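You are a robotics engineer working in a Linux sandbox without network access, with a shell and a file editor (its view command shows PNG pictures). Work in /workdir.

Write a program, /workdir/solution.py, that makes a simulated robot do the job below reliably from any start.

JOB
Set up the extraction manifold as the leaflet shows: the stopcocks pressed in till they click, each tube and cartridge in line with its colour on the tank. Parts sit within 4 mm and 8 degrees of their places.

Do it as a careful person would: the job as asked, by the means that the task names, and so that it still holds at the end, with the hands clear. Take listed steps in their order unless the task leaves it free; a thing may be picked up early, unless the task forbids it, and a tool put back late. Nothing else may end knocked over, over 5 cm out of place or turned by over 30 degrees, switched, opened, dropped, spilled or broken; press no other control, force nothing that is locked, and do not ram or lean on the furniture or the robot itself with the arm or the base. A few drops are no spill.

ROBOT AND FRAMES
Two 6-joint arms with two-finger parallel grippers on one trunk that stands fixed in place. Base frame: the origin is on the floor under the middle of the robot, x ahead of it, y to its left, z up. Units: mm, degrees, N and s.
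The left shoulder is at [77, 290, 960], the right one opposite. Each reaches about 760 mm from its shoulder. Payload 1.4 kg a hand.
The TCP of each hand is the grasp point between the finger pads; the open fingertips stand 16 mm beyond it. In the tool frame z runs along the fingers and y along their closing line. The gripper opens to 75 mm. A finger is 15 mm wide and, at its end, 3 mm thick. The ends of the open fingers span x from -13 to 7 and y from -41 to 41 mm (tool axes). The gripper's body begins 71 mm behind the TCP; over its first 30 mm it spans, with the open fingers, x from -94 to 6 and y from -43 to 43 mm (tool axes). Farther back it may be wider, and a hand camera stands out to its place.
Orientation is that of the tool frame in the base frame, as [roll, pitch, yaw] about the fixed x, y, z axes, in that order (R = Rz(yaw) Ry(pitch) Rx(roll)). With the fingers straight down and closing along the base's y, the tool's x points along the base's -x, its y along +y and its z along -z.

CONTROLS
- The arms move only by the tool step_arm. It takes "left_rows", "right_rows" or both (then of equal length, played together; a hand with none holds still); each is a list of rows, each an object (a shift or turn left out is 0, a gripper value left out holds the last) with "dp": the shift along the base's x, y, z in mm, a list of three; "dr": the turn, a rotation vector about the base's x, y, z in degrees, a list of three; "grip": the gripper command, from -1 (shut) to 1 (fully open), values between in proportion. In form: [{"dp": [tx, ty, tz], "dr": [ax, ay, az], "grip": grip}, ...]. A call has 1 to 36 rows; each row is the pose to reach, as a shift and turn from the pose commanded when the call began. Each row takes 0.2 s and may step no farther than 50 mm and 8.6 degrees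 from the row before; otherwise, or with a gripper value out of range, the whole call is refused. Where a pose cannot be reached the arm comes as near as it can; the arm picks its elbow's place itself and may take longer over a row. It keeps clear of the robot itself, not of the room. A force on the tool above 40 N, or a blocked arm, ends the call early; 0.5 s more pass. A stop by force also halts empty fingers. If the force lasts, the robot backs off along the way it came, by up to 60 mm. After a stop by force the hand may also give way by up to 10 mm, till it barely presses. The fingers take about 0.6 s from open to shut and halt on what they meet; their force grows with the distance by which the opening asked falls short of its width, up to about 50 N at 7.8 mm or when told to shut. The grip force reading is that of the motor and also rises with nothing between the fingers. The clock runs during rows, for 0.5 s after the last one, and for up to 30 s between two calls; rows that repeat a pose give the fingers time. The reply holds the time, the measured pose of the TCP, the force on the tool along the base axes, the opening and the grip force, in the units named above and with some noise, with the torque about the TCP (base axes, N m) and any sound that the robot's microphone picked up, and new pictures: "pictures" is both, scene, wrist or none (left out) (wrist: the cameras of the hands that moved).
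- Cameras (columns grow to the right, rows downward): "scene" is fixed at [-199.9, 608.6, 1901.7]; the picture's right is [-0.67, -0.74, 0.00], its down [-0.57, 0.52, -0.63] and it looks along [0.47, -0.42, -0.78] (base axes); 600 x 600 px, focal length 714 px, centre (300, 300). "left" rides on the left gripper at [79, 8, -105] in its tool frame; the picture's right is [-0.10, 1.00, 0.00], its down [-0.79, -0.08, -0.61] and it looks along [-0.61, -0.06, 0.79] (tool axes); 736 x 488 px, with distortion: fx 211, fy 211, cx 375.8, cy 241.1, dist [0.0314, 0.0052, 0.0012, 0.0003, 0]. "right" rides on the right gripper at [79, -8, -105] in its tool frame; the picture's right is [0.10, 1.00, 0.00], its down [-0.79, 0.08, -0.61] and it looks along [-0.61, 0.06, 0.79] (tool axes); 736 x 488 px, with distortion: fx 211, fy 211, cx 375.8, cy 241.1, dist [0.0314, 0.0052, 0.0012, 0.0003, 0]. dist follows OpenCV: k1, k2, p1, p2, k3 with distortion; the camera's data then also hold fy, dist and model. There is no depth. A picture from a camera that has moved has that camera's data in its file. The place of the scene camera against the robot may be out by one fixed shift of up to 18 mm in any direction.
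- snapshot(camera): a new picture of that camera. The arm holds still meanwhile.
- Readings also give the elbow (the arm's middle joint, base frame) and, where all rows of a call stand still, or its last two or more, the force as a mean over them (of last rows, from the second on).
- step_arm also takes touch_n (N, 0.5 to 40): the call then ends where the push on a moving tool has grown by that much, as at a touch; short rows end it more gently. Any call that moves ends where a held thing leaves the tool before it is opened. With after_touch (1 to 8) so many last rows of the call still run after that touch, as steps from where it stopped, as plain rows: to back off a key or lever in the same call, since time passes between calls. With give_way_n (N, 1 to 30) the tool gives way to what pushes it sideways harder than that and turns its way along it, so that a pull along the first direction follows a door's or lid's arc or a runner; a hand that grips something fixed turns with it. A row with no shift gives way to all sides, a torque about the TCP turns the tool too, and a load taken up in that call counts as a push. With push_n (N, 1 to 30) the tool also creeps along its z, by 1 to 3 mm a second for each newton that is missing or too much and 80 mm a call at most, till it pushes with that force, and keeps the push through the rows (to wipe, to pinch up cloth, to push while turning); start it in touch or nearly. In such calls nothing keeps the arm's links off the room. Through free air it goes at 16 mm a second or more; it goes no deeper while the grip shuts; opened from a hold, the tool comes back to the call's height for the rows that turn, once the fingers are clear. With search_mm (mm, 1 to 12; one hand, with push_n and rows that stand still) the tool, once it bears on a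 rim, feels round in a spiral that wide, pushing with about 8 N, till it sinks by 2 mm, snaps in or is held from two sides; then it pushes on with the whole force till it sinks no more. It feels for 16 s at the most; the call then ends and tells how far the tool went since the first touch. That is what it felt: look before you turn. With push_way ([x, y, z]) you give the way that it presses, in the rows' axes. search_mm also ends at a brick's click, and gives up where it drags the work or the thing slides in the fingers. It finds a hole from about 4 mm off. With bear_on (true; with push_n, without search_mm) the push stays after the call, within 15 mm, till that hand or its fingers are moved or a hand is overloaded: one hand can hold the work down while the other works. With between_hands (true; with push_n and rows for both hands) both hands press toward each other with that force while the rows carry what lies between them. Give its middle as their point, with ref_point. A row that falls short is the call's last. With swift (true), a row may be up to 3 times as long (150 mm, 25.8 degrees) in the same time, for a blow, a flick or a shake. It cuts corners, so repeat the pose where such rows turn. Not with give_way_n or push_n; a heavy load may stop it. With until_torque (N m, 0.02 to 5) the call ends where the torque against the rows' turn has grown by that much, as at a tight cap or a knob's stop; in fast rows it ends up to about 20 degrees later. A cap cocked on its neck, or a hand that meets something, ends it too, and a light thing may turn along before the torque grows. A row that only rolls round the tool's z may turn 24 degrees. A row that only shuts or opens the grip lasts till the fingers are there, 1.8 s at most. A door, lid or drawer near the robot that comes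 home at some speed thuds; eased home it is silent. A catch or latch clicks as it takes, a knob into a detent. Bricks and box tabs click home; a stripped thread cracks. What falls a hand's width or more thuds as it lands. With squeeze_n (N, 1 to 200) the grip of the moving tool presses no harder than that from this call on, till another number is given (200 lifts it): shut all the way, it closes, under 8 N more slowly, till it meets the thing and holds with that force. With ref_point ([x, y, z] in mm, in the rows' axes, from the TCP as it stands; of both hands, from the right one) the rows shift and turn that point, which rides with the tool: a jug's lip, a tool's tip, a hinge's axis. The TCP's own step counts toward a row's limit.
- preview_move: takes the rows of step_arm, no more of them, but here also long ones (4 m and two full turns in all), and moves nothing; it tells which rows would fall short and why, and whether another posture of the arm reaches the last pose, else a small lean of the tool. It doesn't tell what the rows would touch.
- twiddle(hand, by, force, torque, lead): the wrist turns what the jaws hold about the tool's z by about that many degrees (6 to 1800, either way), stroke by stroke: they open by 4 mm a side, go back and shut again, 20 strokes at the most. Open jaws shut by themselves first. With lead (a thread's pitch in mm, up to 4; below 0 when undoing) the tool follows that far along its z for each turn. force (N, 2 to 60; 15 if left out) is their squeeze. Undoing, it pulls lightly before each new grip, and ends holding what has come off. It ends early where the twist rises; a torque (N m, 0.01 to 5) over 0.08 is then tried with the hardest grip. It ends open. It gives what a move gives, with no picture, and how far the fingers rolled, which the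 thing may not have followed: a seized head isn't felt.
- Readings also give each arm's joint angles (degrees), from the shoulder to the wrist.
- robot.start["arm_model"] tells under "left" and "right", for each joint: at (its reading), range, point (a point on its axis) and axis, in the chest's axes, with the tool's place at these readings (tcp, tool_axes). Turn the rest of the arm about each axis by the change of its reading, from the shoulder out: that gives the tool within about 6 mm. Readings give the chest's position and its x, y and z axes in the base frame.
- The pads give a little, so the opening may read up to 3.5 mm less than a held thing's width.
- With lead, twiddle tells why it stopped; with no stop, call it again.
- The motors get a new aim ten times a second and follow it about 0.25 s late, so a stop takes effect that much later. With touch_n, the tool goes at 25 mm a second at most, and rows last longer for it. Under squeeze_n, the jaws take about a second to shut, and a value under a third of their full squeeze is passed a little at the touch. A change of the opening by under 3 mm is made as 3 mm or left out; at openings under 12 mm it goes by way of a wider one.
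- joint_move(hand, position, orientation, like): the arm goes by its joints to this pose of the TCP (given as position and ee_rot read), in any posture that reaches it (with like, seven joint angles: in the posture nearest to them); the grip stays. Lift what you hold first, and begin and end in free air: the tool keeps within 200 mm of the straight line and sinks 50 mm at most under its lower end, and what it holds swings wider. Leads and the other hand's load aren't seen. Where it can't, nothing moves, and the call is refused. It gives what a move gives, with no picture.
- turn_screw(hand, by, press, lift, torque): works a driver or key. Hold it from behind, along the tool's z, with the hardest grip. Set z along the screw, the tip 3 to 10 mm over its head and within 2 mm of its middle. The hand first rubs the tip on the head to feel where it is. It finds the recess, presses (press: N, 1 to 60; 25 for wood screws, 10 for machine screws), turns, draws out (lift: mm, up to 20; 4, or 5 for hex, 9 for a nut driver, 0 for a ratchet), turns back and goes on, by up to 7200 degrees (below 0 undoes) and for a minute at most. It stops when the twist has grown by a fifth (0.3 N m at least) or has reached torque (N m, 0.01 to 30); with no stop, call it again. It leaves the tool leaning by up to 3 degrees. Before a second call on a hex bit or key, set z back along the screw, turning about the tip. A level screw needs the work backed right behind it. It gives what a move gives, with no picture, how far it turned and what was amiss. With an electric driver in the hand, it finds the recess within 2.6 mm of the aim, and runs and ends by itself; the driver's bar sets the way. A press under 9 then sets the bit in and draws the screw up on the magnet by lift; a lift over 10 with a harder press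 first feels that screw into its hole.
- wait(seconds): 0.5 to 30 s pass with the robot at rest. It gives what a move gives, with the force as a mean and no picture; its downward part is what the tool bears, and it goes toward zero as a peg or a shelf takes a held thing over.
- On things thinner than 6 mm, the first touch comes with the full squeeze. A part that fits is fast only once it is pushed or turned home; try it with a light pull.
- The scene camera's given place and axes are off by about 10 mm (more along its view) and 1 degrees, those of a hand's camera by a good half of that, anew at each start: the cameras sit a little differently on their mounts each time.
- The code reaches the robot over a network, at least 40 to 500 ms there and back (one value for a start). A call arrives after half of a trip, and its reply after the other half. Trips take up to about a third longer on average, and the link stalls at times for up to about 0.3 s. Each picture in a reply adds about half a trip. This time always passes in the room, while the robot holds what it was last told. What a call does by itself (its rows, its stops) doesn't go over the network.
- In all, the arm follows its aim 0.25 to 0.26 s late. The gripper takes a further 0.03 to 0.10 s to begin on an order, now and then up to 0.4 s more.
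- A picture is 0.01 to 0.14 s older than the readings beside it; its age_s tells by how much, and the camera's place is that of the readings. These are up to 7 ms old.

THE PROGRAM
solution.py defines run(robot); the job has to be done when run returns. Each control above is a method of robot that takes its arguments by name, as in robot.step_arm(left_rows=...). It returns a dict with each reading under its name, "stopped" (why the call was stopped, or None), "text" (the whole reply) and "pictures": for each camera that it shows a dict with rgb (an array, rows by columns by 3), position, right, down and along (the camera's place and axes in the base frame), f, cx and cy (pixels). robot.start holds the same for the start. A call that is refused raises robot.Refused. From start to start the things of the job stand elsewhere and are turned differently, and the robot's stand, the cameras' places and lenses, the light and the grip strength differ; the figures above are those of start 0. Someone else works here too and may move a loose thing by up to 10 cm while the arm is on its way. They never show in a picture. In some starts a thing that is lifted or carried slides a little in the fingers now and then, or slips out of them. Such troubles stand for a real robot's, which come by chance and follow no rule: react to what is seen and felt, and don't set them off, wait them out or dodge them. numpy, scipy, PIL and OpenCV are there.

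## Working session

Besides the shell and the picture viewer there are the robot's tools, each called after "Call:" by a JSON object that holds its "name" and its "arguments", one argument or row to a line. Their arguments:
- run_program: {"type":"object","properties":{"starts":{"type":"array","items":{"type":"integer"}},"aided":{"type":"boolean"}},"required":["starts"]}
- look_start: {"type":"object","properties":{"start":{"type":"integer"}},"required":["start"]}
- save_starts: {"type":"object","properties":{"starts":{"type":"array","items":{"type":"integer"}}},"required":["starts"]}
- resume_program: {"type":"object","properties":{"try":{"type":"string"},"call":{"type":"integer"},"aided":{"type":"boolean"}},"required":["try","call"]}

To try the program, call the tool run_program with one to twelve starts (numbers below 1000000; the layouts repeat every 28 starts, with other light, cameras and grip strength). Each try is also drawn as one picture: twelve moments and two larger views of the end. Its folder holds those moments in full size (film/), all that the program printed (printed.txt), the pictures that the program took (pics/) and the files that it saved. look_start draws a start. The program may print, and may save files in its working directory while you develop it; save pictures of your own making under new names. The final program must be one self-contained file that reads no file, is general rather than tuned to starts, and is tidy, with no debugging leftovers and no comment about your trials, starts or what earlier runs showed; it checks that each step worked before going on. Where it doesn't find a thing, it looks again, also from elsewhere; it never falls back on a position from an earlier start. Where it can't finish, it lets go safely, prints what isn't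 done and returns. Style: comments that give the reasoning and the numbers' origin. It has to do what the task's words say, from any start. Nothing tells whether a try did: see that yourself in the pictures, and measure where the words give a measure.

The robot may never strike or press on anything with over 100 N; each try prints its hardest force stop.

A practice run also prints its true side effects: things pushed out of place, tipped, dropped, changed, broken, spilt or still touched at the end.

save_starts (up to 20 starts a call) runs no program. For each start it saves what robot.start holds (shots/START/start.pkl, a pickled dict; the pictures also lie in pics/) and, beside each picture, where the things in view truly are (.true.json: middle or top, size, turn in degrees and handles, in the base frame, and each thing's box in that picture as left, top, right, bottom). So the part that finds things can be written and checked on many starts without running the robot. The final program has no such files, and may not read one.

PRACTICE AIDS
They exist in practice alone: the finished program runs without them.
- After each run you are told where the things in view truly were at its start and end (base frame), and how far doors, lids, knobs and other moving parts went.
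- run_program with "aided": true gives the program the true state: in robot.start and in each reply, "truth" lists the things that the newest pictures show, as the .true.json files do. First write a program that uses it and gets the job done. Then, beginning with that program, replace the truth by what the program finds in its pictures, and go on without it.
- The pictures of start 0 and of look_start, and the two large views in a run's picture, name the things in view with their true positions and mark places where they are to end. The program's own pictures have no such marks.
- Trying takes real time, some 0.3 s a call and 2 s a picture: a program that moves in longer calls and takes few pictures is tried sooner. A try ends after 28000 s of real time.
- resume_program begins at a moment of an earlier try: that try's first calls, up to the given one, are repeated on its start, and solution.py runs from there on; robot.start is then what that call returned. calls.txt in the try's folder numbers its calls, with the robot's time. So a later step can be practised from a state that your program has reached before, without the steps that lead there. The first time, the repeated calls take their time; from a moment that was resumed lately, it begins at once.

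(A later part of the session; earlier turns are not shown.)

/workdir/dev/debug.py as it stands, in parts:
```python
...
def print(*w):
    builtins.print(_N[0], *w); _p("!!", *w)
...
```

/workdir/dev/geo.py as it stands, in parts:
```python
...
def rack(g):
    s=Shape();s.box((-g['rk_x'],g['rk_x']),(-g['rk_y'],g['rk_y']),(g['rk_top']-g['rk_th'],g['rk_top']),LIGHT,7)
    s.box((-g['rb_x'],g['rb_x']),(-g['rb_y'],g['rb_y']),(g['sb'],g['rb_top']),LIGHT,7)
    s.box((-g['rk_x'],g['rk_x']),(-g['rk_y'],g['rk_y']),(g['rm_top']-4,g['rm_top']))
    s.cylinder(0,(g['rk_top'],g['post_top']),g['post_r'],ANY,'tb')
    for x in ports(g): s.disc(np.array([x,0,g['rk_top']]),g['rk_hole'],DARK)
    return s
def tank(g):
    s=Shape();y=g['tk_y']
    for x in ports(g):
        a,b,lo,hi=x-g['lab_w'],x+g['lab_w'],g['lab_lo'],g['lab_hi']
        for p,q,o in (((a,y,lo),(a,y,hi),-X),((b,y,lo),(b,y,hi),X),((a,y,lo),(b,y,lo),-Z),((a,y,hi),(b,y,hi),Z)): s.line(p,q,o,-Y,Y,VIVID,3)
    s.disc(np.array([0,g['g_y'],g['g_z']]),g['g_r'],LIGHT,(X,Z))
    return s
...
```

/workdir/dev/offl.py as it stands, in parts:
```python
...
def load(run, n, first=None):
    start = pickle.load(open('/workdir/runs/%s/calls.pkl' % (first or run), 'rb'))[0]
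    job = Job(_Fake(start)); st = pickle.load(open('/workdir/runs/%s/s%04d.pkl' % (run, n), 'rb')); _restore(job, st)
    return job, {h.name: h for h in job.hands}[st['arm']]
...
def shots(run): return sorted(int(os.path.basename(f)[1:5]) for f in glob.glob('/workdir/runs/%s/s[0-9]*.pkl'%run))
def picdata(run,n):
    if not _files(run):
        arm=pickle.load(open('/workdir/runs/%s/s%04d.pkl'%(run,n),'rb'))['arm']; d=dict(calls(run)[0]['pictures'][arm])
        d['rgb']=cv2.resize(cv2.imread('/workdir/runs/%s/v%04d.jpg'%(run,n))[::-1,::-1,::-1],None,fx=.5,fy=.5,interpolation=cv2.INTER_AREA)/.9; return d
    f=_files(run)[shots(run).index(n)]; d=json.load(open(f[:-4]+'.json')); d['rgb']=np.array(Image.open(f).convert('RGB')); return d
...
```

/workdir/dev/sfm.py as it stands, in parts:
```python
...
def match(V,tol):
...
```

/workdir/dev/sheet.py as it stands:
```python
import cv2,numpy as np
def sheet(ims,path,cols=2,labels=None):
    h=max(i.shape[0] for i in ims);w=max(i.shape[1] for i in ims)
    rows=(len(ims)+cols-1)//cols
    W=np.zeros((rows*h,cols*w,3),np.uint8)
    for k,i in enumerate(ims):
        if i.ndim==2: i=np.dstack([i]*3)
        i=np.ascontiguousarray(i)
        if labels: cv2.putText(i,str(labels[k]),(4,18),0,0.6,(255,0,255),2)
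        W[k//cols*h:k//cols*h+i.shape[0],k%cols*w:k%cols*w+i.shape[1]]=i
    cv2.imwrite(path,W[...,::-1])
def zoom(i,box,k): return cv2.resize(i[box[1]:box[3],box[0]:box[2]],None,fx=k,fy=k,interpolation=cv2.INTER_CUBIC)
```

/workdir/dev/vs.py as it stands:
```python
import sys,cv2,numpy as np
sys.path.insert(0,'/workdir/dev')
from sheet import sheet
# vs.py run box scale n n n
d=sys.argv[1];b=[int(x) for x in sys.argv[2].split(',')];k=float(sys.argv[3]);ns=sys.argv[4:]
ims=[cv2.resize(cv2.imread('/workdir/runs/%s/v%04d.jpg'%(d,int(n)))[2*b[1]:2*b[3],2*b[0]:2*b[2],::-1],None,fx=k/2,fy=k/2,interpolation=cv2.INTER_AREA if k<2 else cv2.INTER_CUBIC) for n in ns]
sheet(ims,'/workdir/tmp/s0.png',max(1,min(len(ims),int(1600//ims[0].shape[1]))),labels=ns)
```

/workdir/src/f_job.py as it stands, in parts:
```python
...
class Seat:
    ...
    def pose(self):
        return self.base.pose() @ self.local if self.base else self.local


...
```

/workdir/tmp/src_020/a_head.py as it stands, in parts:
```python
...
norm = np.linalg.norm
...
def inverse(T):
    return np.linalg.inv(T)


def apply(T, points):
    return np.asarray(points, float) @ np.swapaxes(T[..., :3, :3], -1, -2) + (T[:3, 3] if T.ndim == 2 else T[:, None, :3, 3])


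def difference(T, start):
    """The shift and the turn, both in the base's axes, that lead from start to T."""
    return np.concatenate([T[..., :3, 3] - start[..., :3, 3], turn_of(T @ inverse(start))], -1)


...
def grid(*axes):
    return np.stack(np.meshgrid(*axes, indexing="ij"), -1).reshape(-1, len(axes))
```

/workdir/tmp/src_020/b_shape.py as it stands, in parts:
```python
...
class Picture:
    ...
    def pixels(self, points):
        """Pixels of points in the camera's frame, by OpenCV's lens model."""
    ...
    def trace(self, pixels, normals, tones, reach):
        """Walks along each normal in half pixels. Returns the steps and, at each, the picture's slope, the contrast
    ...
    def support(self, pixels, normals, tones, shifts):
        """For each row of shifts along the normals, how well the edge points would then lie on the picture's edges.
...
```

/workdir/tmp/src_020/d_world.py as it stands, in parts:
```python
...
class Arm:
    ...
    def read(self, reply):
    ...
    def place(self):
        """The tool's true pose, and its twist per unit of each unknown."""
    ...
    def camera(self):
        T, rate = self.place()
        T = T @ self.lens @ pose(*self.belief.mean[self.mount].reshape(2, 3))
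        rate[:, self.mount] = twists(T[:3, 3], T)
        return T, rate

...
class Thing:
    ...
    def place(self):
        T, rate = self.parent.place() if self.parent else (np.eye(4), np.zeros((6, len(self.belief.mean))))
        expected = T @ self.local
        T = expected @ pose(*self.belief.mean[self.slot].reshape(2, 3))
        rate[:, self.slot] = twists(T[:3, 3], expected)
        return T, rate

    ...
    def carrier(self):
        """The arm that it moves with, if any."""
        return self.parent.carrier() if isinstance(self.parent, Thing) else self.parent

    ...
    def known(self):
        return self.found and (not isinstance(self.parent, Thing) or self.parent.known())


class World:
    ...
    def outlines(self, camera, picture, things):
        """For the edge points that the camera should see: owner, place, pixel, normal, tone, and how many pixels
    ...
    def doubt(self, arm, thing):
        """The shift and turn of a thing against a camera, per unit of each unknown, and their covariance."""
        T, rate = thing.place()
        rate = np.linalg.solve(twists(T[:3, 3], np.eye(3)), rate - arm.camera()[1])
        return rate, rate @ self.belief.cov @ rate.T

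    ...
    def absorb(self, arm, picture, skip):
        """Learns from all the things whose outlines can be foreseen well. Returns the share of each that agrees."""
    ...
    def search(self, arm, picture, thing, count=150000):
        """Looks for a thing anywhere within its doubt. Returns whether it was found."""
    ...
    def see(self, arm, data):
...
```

View /workdir/tmp/s0.png

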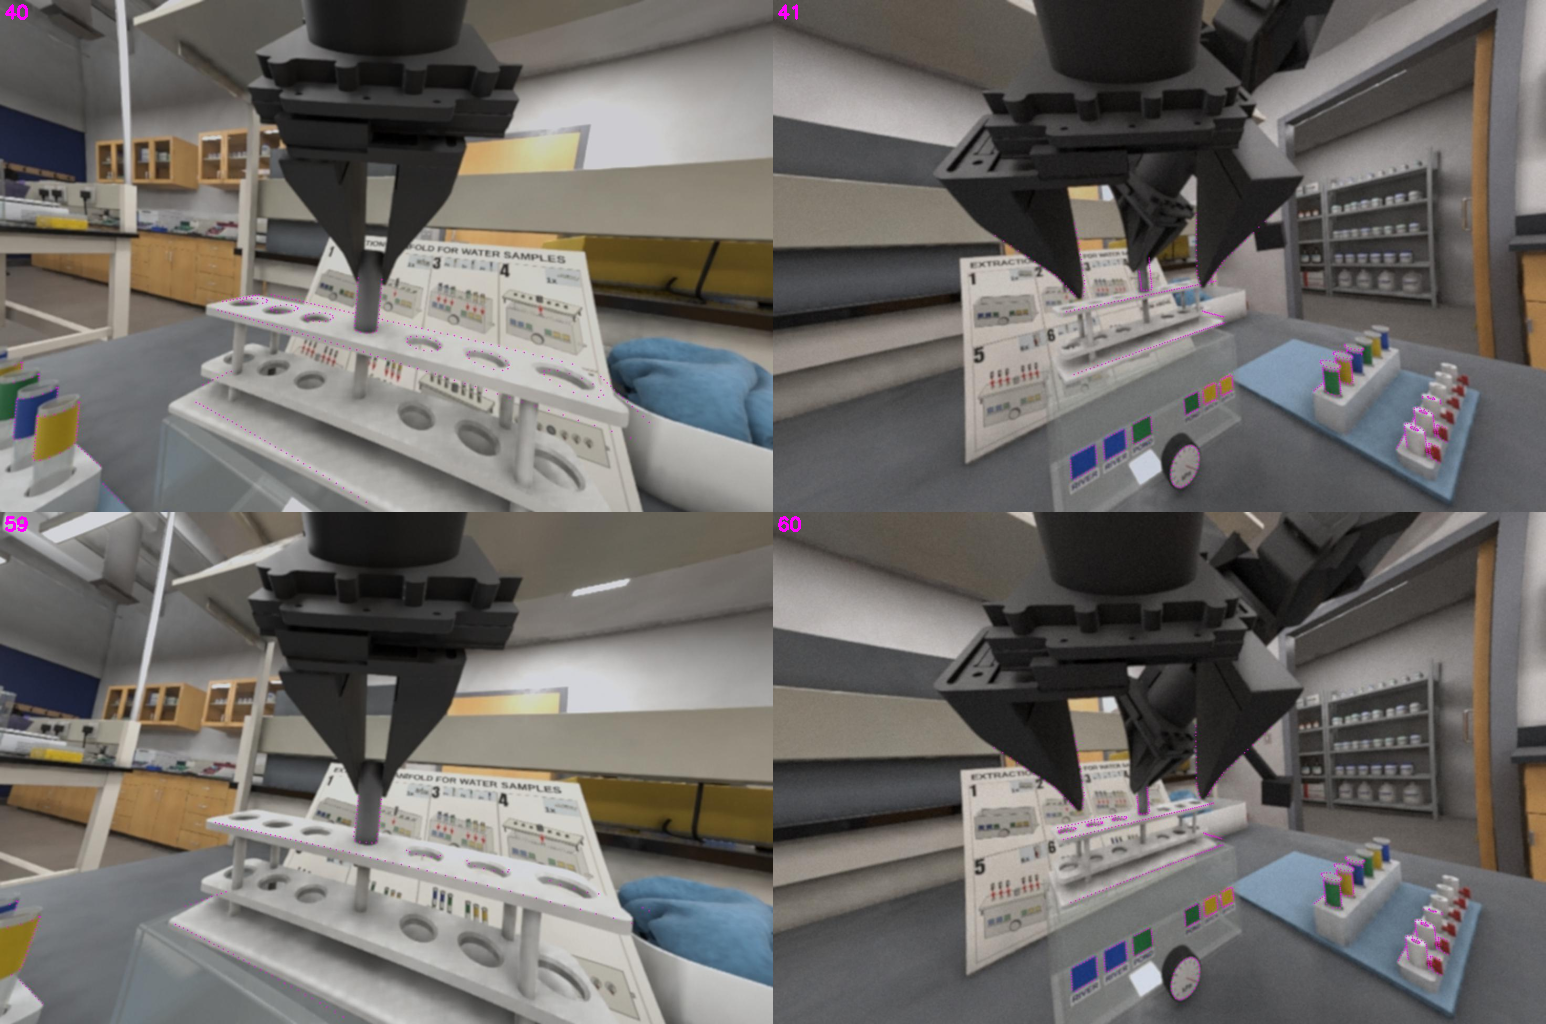

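```bash
cd /workdir/dev; export OMP_NUM_THREADS=1 OPENBLAS_NUM_THREADS=1; awk '$1>=228 && $1<=290' ../runs/020_start74/log.txt | grep "^[0-9]* \* \|JUMP" | cut -c1-130; cat > t31.py <<'E'
from offl import *
run=sys.argv[1]; late=int(sys.argv[2]); late=min(n for n in shots(run) if n>=late); J,_=load(run,late)
for n in map(int,sys.argv[3:]):
    job,arm=load(run,n); out=[]
    for h,H in zip(job.hands,J.hands):
        H.reading,H.angles,H.load=h.reading,h.angles,h.load; J.world.belief.mean[H.rest]=0
        out.append(difference(h.pose(),H.pose()))
    print(n,'early-late  L',out[0].round(1),'R',out[1].round(1),'rest R',job.world.belief.mean[job.right.rest][:3].round(1),'tank',difference(job.tank.pose(),J.tank.pose()).round(1),'tubeB',difference(job.tube_board.pose(),J.tube_board.pose())[:3].round(1))
E
python t31.py 020_start74 1150 27 40 49 60 63 78 111 148 237 249; grep -n "search" ../runs/020_start74/log.txt | head -24 | cut -d: -f2 | cut -c1-90
```

```text
229 * pick rack 12.9 [-1.4  0.1  1.9  0.2 -1.1  0. ]
230 * watch left [428.7 109.1 975.8] (-30, 50)
236   JUMP r scene [-2. -1.  2.  0.  0.  0.]
245   JUMP r scene [ 0. -5.  2.  0.  0.  0.]
248   JUMP r scene [ 0. -4.  2.  0.  0.  0.]
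264 * lower rack 6.0 [-0.3 -0.3  5.1  0.1 -0.1 -0. ] [-1.6 -1.1 -0.2]
265   JUMP r scene [-1.  1.  0.  0.  0.  0.]
267 * lower rack 3.8 [-0.3  0.8  3.5  0.1  0.1  0.1] [-1.6 -0.8 -0.2]
269 * release lid  rack [ 0.  0.  0.  0. -0.  0.] real 655 cpu 67
271 * plan tube 14 left (70, 50) spin 20.0 fall 6 room [8. 2.] slack [213.5  51.2]
273   JUMP l scene [-1. -1.  0.  0.  0.  0.]
278   JUMP l scene [0. 2. 0. 0. 0. 0.]
280 * pick tube 14.8 [ 0.2 -0.2 -0.2  0.4  0.6 -0.1]
281 * watch right [ 509.1 -152.6  900.9] (59, 50)
287   JUMP l scene [-1. -2.  0.  0.  0.  0.]
3 * search r cartridge board True [ 437.4 -262.2  740. ] -90.5
3 * search r rack True [ 547.  -263.9  748. ] -90.6
3 * search r tank True [558.3  45.9 740. ] -92.5
5 * search r cartridge board True [ 433.2 -264.1  740. ] -91.0
5 * search r rack True [ 543.1 -265.7  748. ] -90.9
5 * search r tank False [558.   43.7 740. ] -93.1
7 * search r cartridge board True [ 432.4 -262.3  740. ] -90.7
7 * search r rack True [ 542.3 -263.   748. ] -90.6
7 * search r tank True [554.9  46.1 740. ] -92.9
9 * search r cartridge board True [ 432.1 -262.   740. ] -90.7
9 * search r rack True [ 542.3 -263.4  747.9] -90.7
9 * search r tank True [559.7  38.5 740. ] -93.9
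13 * search l tube board True [543.2 354.6 740. ] -96.8
13 * search l lid True [420.4 368.6 748. ] -97.1
13 * search l tank True [567.   32.7 740. ] -94.7
15 * search l tube board True [535.1 362.  740. ] -93.8
15 * search l lid True [409.7 370.3 748. ] -93.8
15 * search l tank True [565.5  33.5 740. ] -94.3
18 * search l tube board True [534.4 362.2 739.9] -93.6
18 * search l lid False [409.1 370.1 748. ] -93.6
18 * search l tank True [566.   32.5 740.1] -94.3
20 * search l tube board True [534.4 361.5 739.9] -93.6
20 * search l lid True [409.4 369.2 748. ] -93.6
20 * search l tank True [565.8  32.5 740.1] -94.3Traceback (most recent call last):
  File "/workdir/dev/t31.py", line 2, in <module>
    run=sys.argv[1]; late=int(sys.argv[2]); late=min(n for n in shots(run) if n>=late); J,_=load(run,late)
                                                 ~~~^^^^^^^^^^^^^^^^^^^^^^^^^^^^^^^^^^
ValueError: min() iterable argument is empty
```

```bash
cd /workdir/dev; export OMP_NUM_THREADS=1 OPENBLAS_NUM_THREADS=1; python t31.py 020_start74 1000 27 40 49 60 63 78 111 148 237 249; grep -A12 "^[0-9]* \* report" ../runs/020_start74/log.txt | head -9;  python vs.py 020_start74 0,0,736,488 1.05 3 5 7 9
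```

```text
27 early-late  L [-1.6 -0.2  1.1  0.1 -0.3  0.1] R [ 1.1  1.1  0.1 -0.   0.   0. ] rest R [ 0.5 -0.3 -0.8] tank [ 1.2  0.7 -0.5 -0.2 -0.7  0. ] tubeB [-0.9  1.7 -0. ]
40 early-late  L [ 0.2  0.2  0.2  0.  -0.1  0.1] R [ 1.3  1.5  0.7 -0.1 -0.   0.1] rest R [ 0. -0. -0.] tank [ 1.4  0.6 -0.4 -0.2 -0.7  0. ] tubeB [-0.9  1.6 -0. ]
49 early-late  L [ 0.2  0.3  0.1 -0.1 -0.   0. ] R [ 0.4  0.3  0.1  0.  -0.   0.1] rest R [-0.3 -1.4 -0.6] tank [ 1.3  0.6 -0.4 -0.2 -0.7  0. ] tubeB [-0.7  1.4 -0.1]
60 early-late  L [ 0.2  0.2  0.1 -0.1 -0.   0. ] R [-2.3  0.2  1.4 -0.  -0.   0.1] rest R [-2.9 -1.2  0.9] tank [ 1.2  0.4 -0.4 -0.2 -0.7 -0. ] tubeB [-0.6  1.2 -0.1]
63 early-late  L [ 0.3  0.3  0.2 -0.1 -0.   0. ] R [-1.2  1.   0.7 -0.  -0.   0.1] rest R [-1.9 -0.4  0.3] tank [ 1.4  0.2 -0.4 -0.1 -0.7 -0.1] tubeB [-0.4  1.1 -0.1]
78 early-late  L [ 0.3  0.5  0.2 -0.1 -0.   0. ] R [-0.   0.9  0.3 -0.  -0.   0. ] rest R [-0.6 -0.2 -0. ] tank [ 1.3  0.1 -0.4 -0.1 -0.7 -0.1] tubeB [-0.3  0.9 -0.1]
111 early-late  L [ 0.7  0.5  0.4 -0.1  0.  -0.1] R [-0.2  0.7  0.  -0.1  0.   0.1] rest R [-0.2  0.1 -0.1] tank [ 1.3 -0.2 -0.3 -0.2 -0.7 -0.2] tubeB [ 0.2  0.4 -0.1]
148 early-late  L [ 0.9  0.5  0.5 -0.   0.1 -0.1] R [-0.1  0.3  0.1 -0.1  0.   0. ] rest R [-0.  0. -0.] tank [ 1.3 -0.5 -0.3 -0.2 -0.7 -0.3] tubeB [ 0.4  0.1 -0.1]
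237 early-late  L [ 1.  -0.8  0.2  0.  -0.  -0.2] R [-1.1 -1.4  2.1 -0.1  0.   0. ] rest R [-1.8 -0.9  2.2] tank [ 1.5 -1.3 -0.2 -0.1 -0.7 -0.2] tubeB [ 1.5 -0.5 -0.1]
249 early-late  L [ 0.9 -0.5  0.1 -0.   0.  -0.2] R [ 0.9 -5.4  1.9 -0.1  0.1  0. ] rest R [ 0.1 -4.8  2.3] tank [ 1.5 -1.4 -0.3 -0.1 -0.7 -0.2] tubeB [ 1.4 -0.6 -0.1]
1127 * report 
     rack [564.2  32.5 748.1] [ 0.1  0.8 -0.4 -0.1 -0.6  0.2] 
     lid [564.5  31.3 836.8] [-0.7 -0.3 -0.7 -0.1 -0.4  0.5] 
     tube [567.1  66.4 753.6] [ 0.5 -0.  -0.7  0.1  0.1 -0. ] 
     tube [570.6 126.  753.4] [-0.3 -0.2 -0.8  0.1 -0.2 -0. ] 
     tube [560.3 -31.1 753.7] [ 0.7  0.2 -0.7  0.1  0.  -0. ] 
     tube [561.6  -1.1 753.6] [-0.1  0.3 -0.7 -0.   0.  -0. ] 
     tube [568.3  96.7 753.5] [-0.5  0.4 -0.7  0.1 -0.2 -0. ] 
     tube [557.7 -61.1 753.6] [ 0.3  0.2 -0.7  0.   0.1  0. ] 
```

View /workdir/tmp/s0.png

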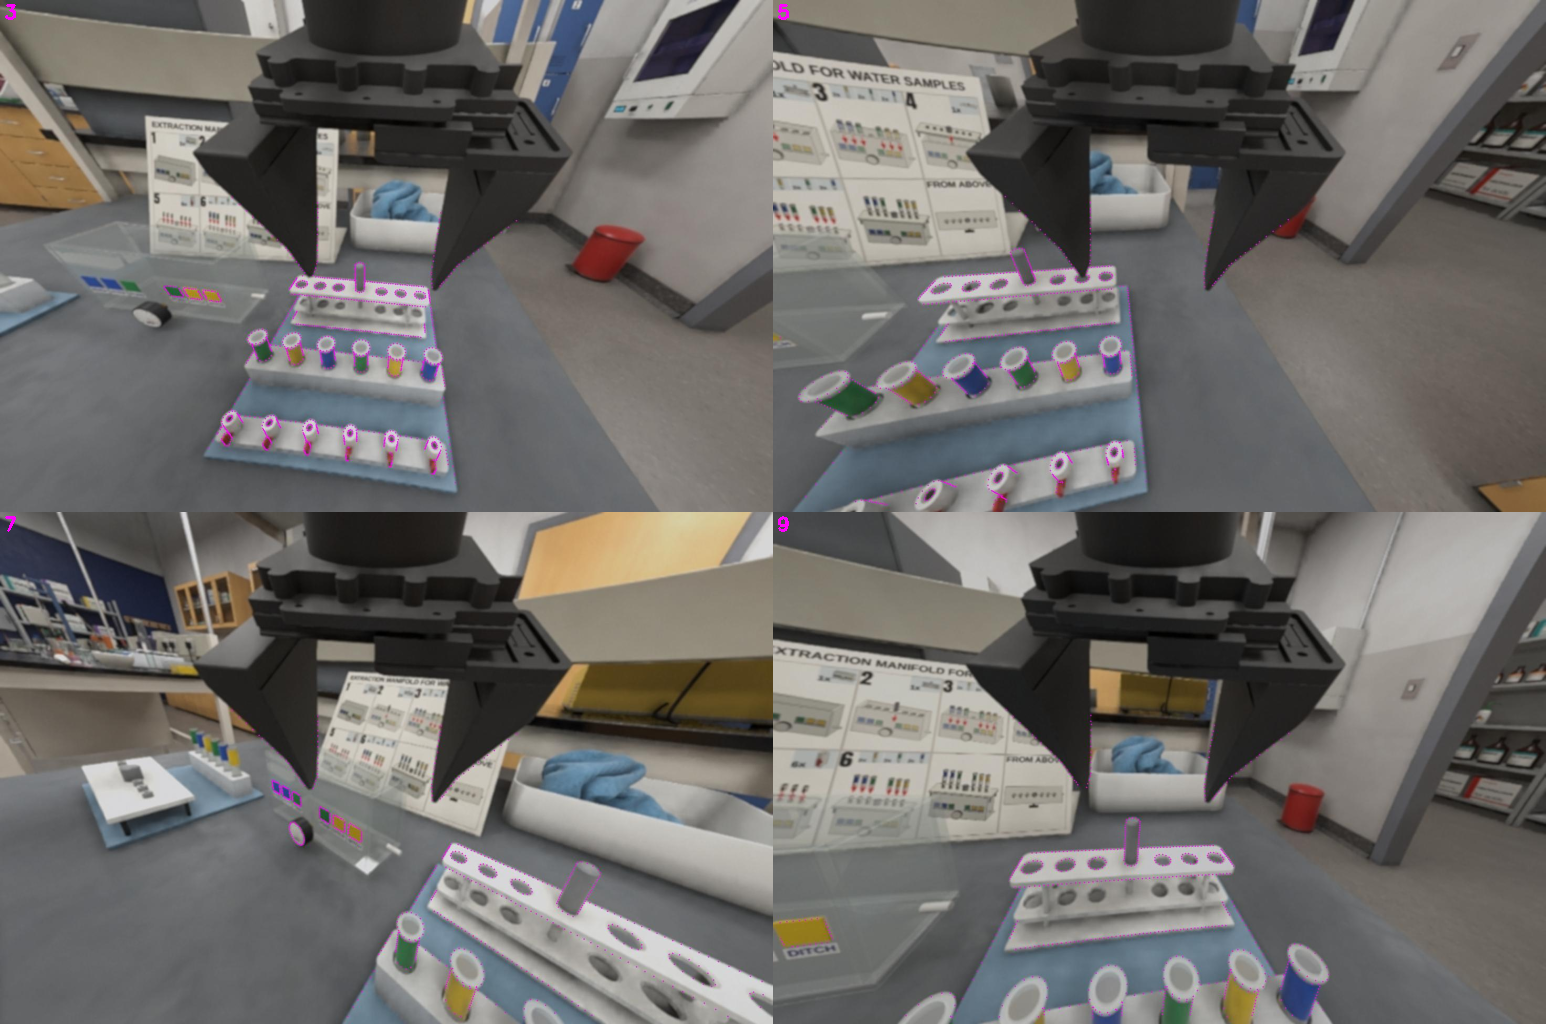

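```bash
cd /workdir/dev; export OMP_NUM_THREADS=1 OPENBLAS_NUM_THREADS=1; awk '$1>=128 && $1<=152' ../runs/020_start74/log.txt | cut -c1-150 | tail -16; cat > t32.py <<'E'
from offl import *
from sheet import sheet
run=sys.argv[1]; ims=[]
def rect(x,y,z): return np.vstack([np.c_[np.linspace(-x,x,60),np.full(60,s*y),np.full(60,z)] for s in(1,-1)]+[np.c_[np.full(20,s*x),np.linspace(-y,y,20),np.full(20,z)] for s in(1,-1)])
for n in map(int,sys.argv[2:]):
    job,arm=load(run,n); pic=job.world.see(arm,picdata(run,n)); job.world.absorb(arm,pic,[arm.other.fingers]); back=inverse(arm.camera()[0])
    P=[(apply(job.rack.pose(),rect(108.1,30.1,1.4)),(255,0,0)),(apply(job.tank.pose(),rect(112,36,125)),(0,255,0))]
    px=pic.pixels(apply(back,P[1][0])); lo=np.clip(px.min(0)-(15,75),0,None).astype(int); hi=np.minimum(px.max(0)+15,pic.size).astype(int); k=1500/(hi-lo)[0]; k=min(k,6)
    crop=pic.rgb[lo[1]:hi[1],lo[0]:hi[0]]; a,b=np.percentile(crop,(1,99)); im=cv2.resize(((crop-a)*255/(b-a)).clip(0,255).astype(np.uint8),None,fx=k,fy=k,interpolation=cv2.INTER_CUBIC)
    for pts,col in P:
        for p in pic.pixels(apply(back,pts)): cv2.circle(im,tuple(int(round(a)) for a in (p-lo+.5)*k-.5),1,col,-1)
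    im=im[::-1,::-1]; ims.append(np.pad(im,((0,0),(0,1502-im.shape[1]),(0,0))))
cv2.imwrite('/workdir/tmp/s0.png',np.vstack(ims)[...,::-1])
E
python t32.py 020_start74 149
```

```text
138   look l jump [0. 0. 0.] finge 0.90 tank 0.99 cartrB 0.93 rack* 0.72 stopc 0.46 cartr 0.60 held [-0.  0. -0. -0.  0.  0.]
139     step r 3 [ 1.8 -1.  -2.5] [-0.1 -0.  -0.1]  -> [557.9, 42.3, 985.3] F [0.0, 0.2, -1.6] w 12.9 49.9 
140     step r 3 [ 0.6  0.2 -2.5] [-0.1 -0.   0. ]  -> [557.6, 41.9, 982.8] F [0.0, 0.2, -0.2] w 12.9 50.0 
141     step r 3 [ 0.8  0.5 -2.5] [-0.1 -0.  -0. ]  -> [558.3, 42.3, 979.7] F [-1.9, -0.7, -1.5] w 12.9 49.7 
142     step r 3 [ 0.3  0.4 -2.5] [-0.  -0.1  0. ]  -> [558.8, 42.6, 978.7] F [-1.4, -0.8, -0.8] w 12.9 49.9 
143     step r 3 [-0.   0.2 -2.5] [-0.  -0.1  0. ]  -> [559.1, 43.8, 976.9] F [-0.8, -0.2, 0.4] w 12.9 49.8 
144     step r 3 [-0.3 -0.7 -2.5] [-0.1 -0.  -0. ]  -> [560.6, 43.4, 977.0] F [0.4, 1.0, 2.5] w 12.9 49.6 
145     step r 3 [-1.7 -0.4 -2.5] [-0.1  0.2 -0. ]  -> [560.5, 44.0, 975.9] F [1.7, 2.9, 2.8] w 13.3 49.5 
146     step r 3 [-2.  -0.9 -2.5] [-0.1  0.5  0. ]  -> [559.9, 43.9, 975.7] F [2.0, 3.0, 1.7] w 13.3 49.9 
147     step r 3 [0.  0.  5.2] [0. 0. 0.]  -> [558.2, 43.5, 976.2] F [-1.1, -0.6, -2.3] w 13.3 50.4 
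147 * lower rack 6.0 [  1.    0.4 115.6  -0.2  -0.8   0.1] [-0.9 -0.3 -2.1]
148   look r jump [ 0.  0. -0.] rack* 0.84 held [ 0.4 -1.3 -0.3 -0.8 -0.3  0.1]
149   look l jump [0.1 0.  0.1] finge 0.89 tank 1.00 cartrB 0.93 rack* 0.54 stopc 0.43 cartr 0.61 held [-0.   0.1 -0.   0.1  0.   0.1]
150     step r 2 [ 0.  -0.2  9.8] [-0. -0. -0.]  -> [556.3, 43.1, 983.2] F [0.2, 0.3, -2.9] w 12.9 49.9 
151     step l 14 [-71.4 313.6  22.3] [ 4.6 19.7 29.6]  -> [364.5, 435.7, 995.9] F [-1.6, -1.2, -1.2] w 74.9 0.1 
152     step r 8 [ 0.  -0.8 45. ] [-0. -0.  0.]  -> [557.4, 42.3, 1027.2] F [-1.7, -0.9, -2.9] w 12.9 50.3 
```

View /workdir/tmp/s0.png

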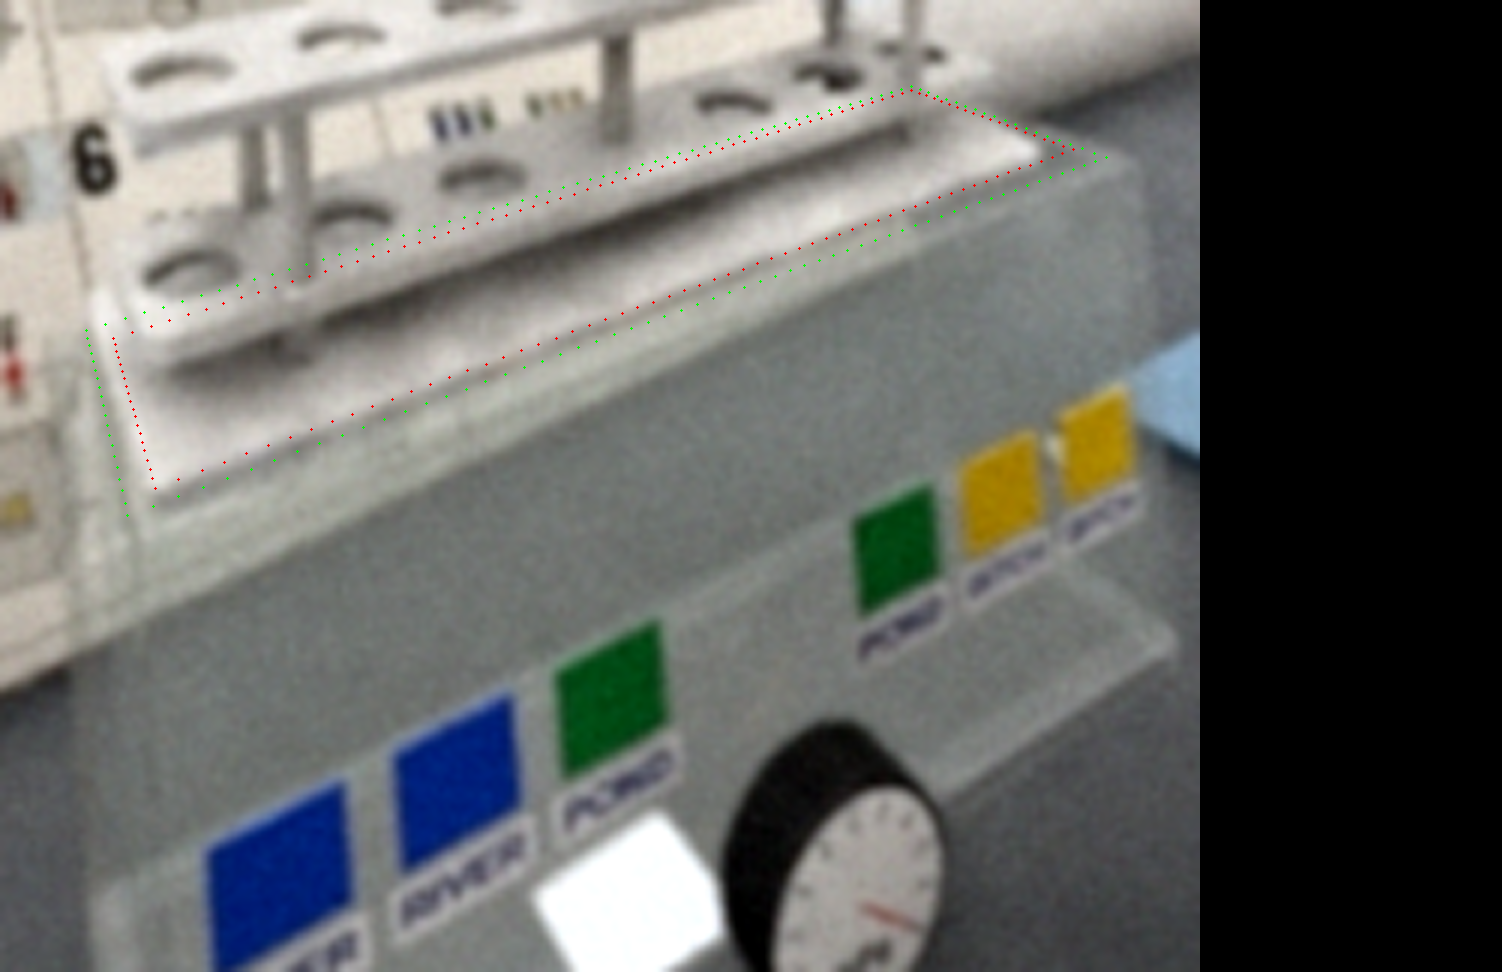

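```bash
cd /workdir/dev; export OMP_NUM_THREADS=1 OPENBLAS_NUM_THREADS=1; cat > t33.py <<'E'
from offl import *
import re
G=np.vstack([np.zeros(6),grid(*[np.arange(-6, 7.0)] * 3, [0], [0], [0])])
for run in sys.argv[1:]:
    for l in open('/workdir/runs/%s/log.txt'%run):
        m=re.match(r'(\d+)\s+JUMP . scene \[(.*)\]',l)
        if not m: continue
        st=np.array(m.group(2).split(),float); n=int(m.group(1))
        if norm(st)<3.3: continue
        job,arm=load(run,n); W=job.world; pic=W.see(arm,picdata(run,n)); eye=arm.camera()[0][:3,3]
        things=[t for t in W.things if t.known() and not t.carrier() and np.sqrt(np.trace(W.doubt(arm,t)[1][:3,:3]))<0.04*norm(t.pose()[:3,3]-eye)]
        camera,cr=arm.camera(); _,places,pixels,normals,tones,slopes=W.outlines(camera,pic,things)
        if len(places)<5: continue
        rows=np.column_stack([slopes,np.cross(places,slopes)])@(things[0].place()[1]-cr)[:,arm.rest]; sh=G@rows.T; s=pic.support(pixels,normals,tones,sh); d=norm(G,axis=1)
        stay=s[(sh**2).mean(1)<1].max(); b=(s-0.1*d).argmax(); c=(s-d*d/3).argmax()
        print(run[-2:],n,arm.name[0],'N',len(places),'stay %.0f'%stay,G[b,:3],'%.0f'%s[b],'|',G[c,:3],'%.0f'%s[c],s[c]-d[c]**2/3>1.2*stay+4, 'held',(arm.held or arm.other.held or arm.fingers).name)
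E
python t33.py $(cd ../runs; ls -d 020_*)
```

```text
58 36 r N 199 stay 140 [-3.  0.  3.] 274 | [-3.  0.  3.] 274 True held rack
60 38 r N 278 stay 126 [-3.  4.  0.] 337 | [-3.  4.  0.] 337 True held rack
60 93 l N 514 stay 244 [ 1.  4. -3.] 326 | [ 1.  4. -3.] 326 True held tube
60 109 l N 87 stay 25 [ 0.  4. -3.] 86 | [ 0. -2. -2.] 83 True held tube
60 132 l N 661 stay 569 [-3.  1. -1.] 740 | [-3.  1. -1.] 740 True held tube
62 22 r N 279 stay 242 [ 2. -3. -1.] 383 | [ 2. -3. -1.] 383 True held fingers
62 36 r N 102 stay 30 [-5.  0.  0.] 143 | [-5.  0.  0.] 143 True held rack
65 108 l N 558 stay 261 [ 1.  1. -3.] 768 | [ 1.  1. -3.] 768 True held fingers
68 36 r N 42 stay 13 [-3.  2.  1.] 77 | [-3.  2.  1.] 77 True held rack
71 39 r N 95 stay 30 [-5. -3.  2.] 144 | [-4.  1.  0.] 142 True held rack
73 22 r N 279 stay 267 [ 2. -3. -1.] 392 | [ 2. -2. -1.] 391 True held fingers
73 133 l N 403 stay 178 [-3. -2.  0.] 552 | [-3. -2.  0.] 552 True held tube
73 747 r N 228 stay 129 [ 2. -3.  0.] 241 | [ 2. -3.  0.] 241 True held cartridge
74 40 r N 73 stay 24 [-4. -1.  1.] 114 | [-4. -1.  1.] 114 True held rack
74 59 r N 28 stay 10 [-3. -1.  1.] 56 | [-3. -1.  1.] 56 True held rack
74 156 r N 88 stay 78 [ 3.  0. -3.] 113 | [ 3.  0. -3.] 113 True held rack
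74 175 r N 89 stay 50 [ 1. -3. -3.] 119 | [ 1. -2. -3.] 118 True held rack
74 181 r N 93 stay 95 [ 2.  2. -3.] 118 | [ 2.  2. -3.] 118 False held rack
74 200 r N 88 stay 62 [ 3.  3. -3.] 118 | [ 2. -1. -3.] 117 True held rack
74 245 r N 62 stay 43 [ 0. -5.  2.] 97 | [ 1. -1.  0.] 96 True held rack
74 248 r N 69 stay 84 [ 0. -4.  2.] 115 | [ 1. -1.  0.] 114 True held rack
74 1062 r N 456 stay 367 [ 1. -3.  1.] 478 | [ 1. -2.  0.] 477 True held cartridge
77 35 r N 288 stay 213 [-2.  4.  1.] 385 | [-2.  4.  1.] 385 True held rack
83 22 r N 492 stay 387 [ 2. -3. -1.] 709 | [ 2. -3. -1.] 709 True held fingers
```

```bash
cd /workdir/dev; export OMP_NUM_THREADS=1 OPENBLAS_NUM_THREADS=1; cat > t34.py <<'E'
from offl import *
import re
R={}
for run in sys.argv[1:]:
    L=open('/workdir/runs/%s/log.txt'%run).read().split('\n'); S=shots(run); job=None
    for i,l in enumerate(L):
        m=re.match(r'(\d+) \* lower (\w+) (\d+)\.0 \[(.*?)\]',l)
        if not m: continue
        n=int(m.group(1)); z=float(m.group(4).split()[2]); ok=z<float(m.group(3))+2.5
        if n+3>S[-1] or n+1 not in S or n+2 not in S: continue
        a=max(s for s in S if s<=n)
        if job is None: job,_=load(run,a); sl={h.name:h.rest for h in job.hands}
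        st=[pickle.load(open('/workdir/runs/%s/s%04d.pkl'%(run,k),'rb')) for k in (a,n+1,n+2)]
        h=st[1]['arm']; j=[re.search(r'jump \[(.*?)\]',x) for x in L[i+1:i+5] if 'look '+h[0] in x][0]
        R.setdefault((m.group(2),ok),[]).append(np.r_[st[0]['mean'][sl[h]][:3],st[1]['mean'][sl[h]][:3],np.array(j.group(1).split(),float)])
for k,v in sorted(R.items()):
    v=np.array(v); a=v[:,:2].ravel(); f=(v[:,:2]-v[:,3:5]).ravel(); j=v[:,6:8].ravel()
    print(k,len(v),'rest rms %.2f faded %.2f gauge jump rms %.2f slope %.2f corr %.2f'%(np.sqrt((a**2).mean()),np.sqrt((f**2).mean()),np.sqrt((j**2).mean()),f@j/(f@f),np.corrcoef(f,j)[0,1]),'mean jump',v[:,6:].mean(0))
E
python t34.py $(cd ../runs; ls -d 020_*)
```

```text
('cartridge', False) 5 rest rms 0.80 faded 0.60 gauge jump rms 0.61 slope -0.40 corr -0.39 mean jump [-0.32  0.3  -0.04]
('cartridge', True) 55 rest rms 0.90 faded 0.57 gauge jump rms 0.46 slope -0.08 corr -0.10 mean jump [-0.08 -0.09 -0.06]
('lid', True) 12 rest rms 1.03 faded 0.87 gauge jump rms 0.52 slope -0.12 corr -0.53 mean jump [-0.02 -0.23  0.01]
('rack', False) 8 rest rms 1.03 faded 0.87 gauge jump rms 1.59 slope 0.89 corr 0.49 mean jump [-0.04 -0.16 -0.59]
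('rack', True) 12 rest rms 1.49 faded 1.47 gauge jump rms 0.64 slope -0.11 corr -0.16 mean jump [0.04 0.34 0.12]
('stopcock', False) 13 rest rms 0.59 faded 0.42 gauge jump rms 0.47 slope -0.43 corr -0.40 mean jump [ 0.03 -0.02  0.32]
('stopcock', True) 74 rest rms 0.73 faded 0.45 gauge jump rms 0.28 slope 0.03 corr 0.05 mean jump [-0.05  0.06 -0.13]
('tube', False) 13 rest rms 0.82 faded 0.74 gauge jump rms 0.60 slope -0.02 corr 0.33 mean jump [0.69 0.34 0.65]
('tube', True) 74 rest rms 1.15 faded 1.04 gauge jump rms 0.56 slope 0.06 corr 0.18 mean jump [ 0.    0.04 -0.15]
```

```bash
cd /workdir; grep -l "slipped" runs/*/printed.txt runs/*/log.txt 2>/dev/null | head; grep -h -B6 "slipped" runs/*/log.txt | cut -c1-190 | head -40; ls runs | wc -l; echo; grep -c "JUMP . \(tube\|rack\|lid\|stopcock\|cartridge\)" runs/0[12]*/log.txt | grep -v ":0" | tr '\n' ' ' | sed 's/runs\///g;s/\/log.txt//g'; grep -H "JUMP . \(tube\|rack\|lid\|stopcock\|cartridge\)" runs/020*/log.txt | awk '{s=$0; gsub(/[\[\]]/," ",s); n=split(s,a," "); z=a[n-3]; if (z>3.5||z<-3.5) print}' | cut -c10-120
```

```text
runs/011_start13/printed.txt
runs/011_start13/log.txt
26     step r 5 [ -0.1  -0.6 -29.1] [-0.1  0.1 -0.3]  -> [558.8, -257.2, 850.4] F [0.8, -0.1, 0.9] w 27.5 0.1 
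27   look r jump [-0.1 -0.5 -0. ] cartrB 0.89 rack 0.92 
28     step r 2 [0. 0. 0.] [0. 0. 0.]  -> [558.6, -257.9, 849.5] F [-2.8, -0.4, 0.4] w 13.1 49.7 
29   look r jump [0.3 0.1 0.4] cartrB 0.89 rack* 0.97 ('held', array([-0.1,  0.8,  0.2,  1.2, -0. ,  0. ]), 295)
29 * pick rack 13.1 [-1.1  0.1 -0.4  0.2 -1.  -0.2]
30     step r 8 [ 0.2 -0.2 45. ] [-0. -0.  0.]  -> [560.8, -257.8, 890.4] F [-0.2, 0.1, -2.2] w 0.0 34.8 ('EXTRA', {'stopped': 'stopped in row 8 (right hand): the held thing left the tool; t
30 !! Setback: the rack has slipped out of the fingers
71

012_start12:5 012_start14:11 014_start20:3 014_start25:12 014_start26:1 016_start30:10 016_start48:1 016_start53:9 017_start30:3 018_start30:48 019_start48:1 020_start58:8 020_start60:4 020_start62:3 020_start65:3 020_start68:4 020_start71:8 020_start72:6 020_start73:8 020_start74:7 020_start76:4 020_start77:6 020_start83:6 start58/log.txt:349   JUMP l lid [-0.2 -0.9 -4.   0.   0.   0. ]
start62/log.txt:628   JUMP l stopcock [ 0.9  2.5  4.   5.6 -2.1 -0. ]
start74/log.txt:44   JUMP l rack [-3.2  8.7 -3.7  3.8  1.4  0. ]
```

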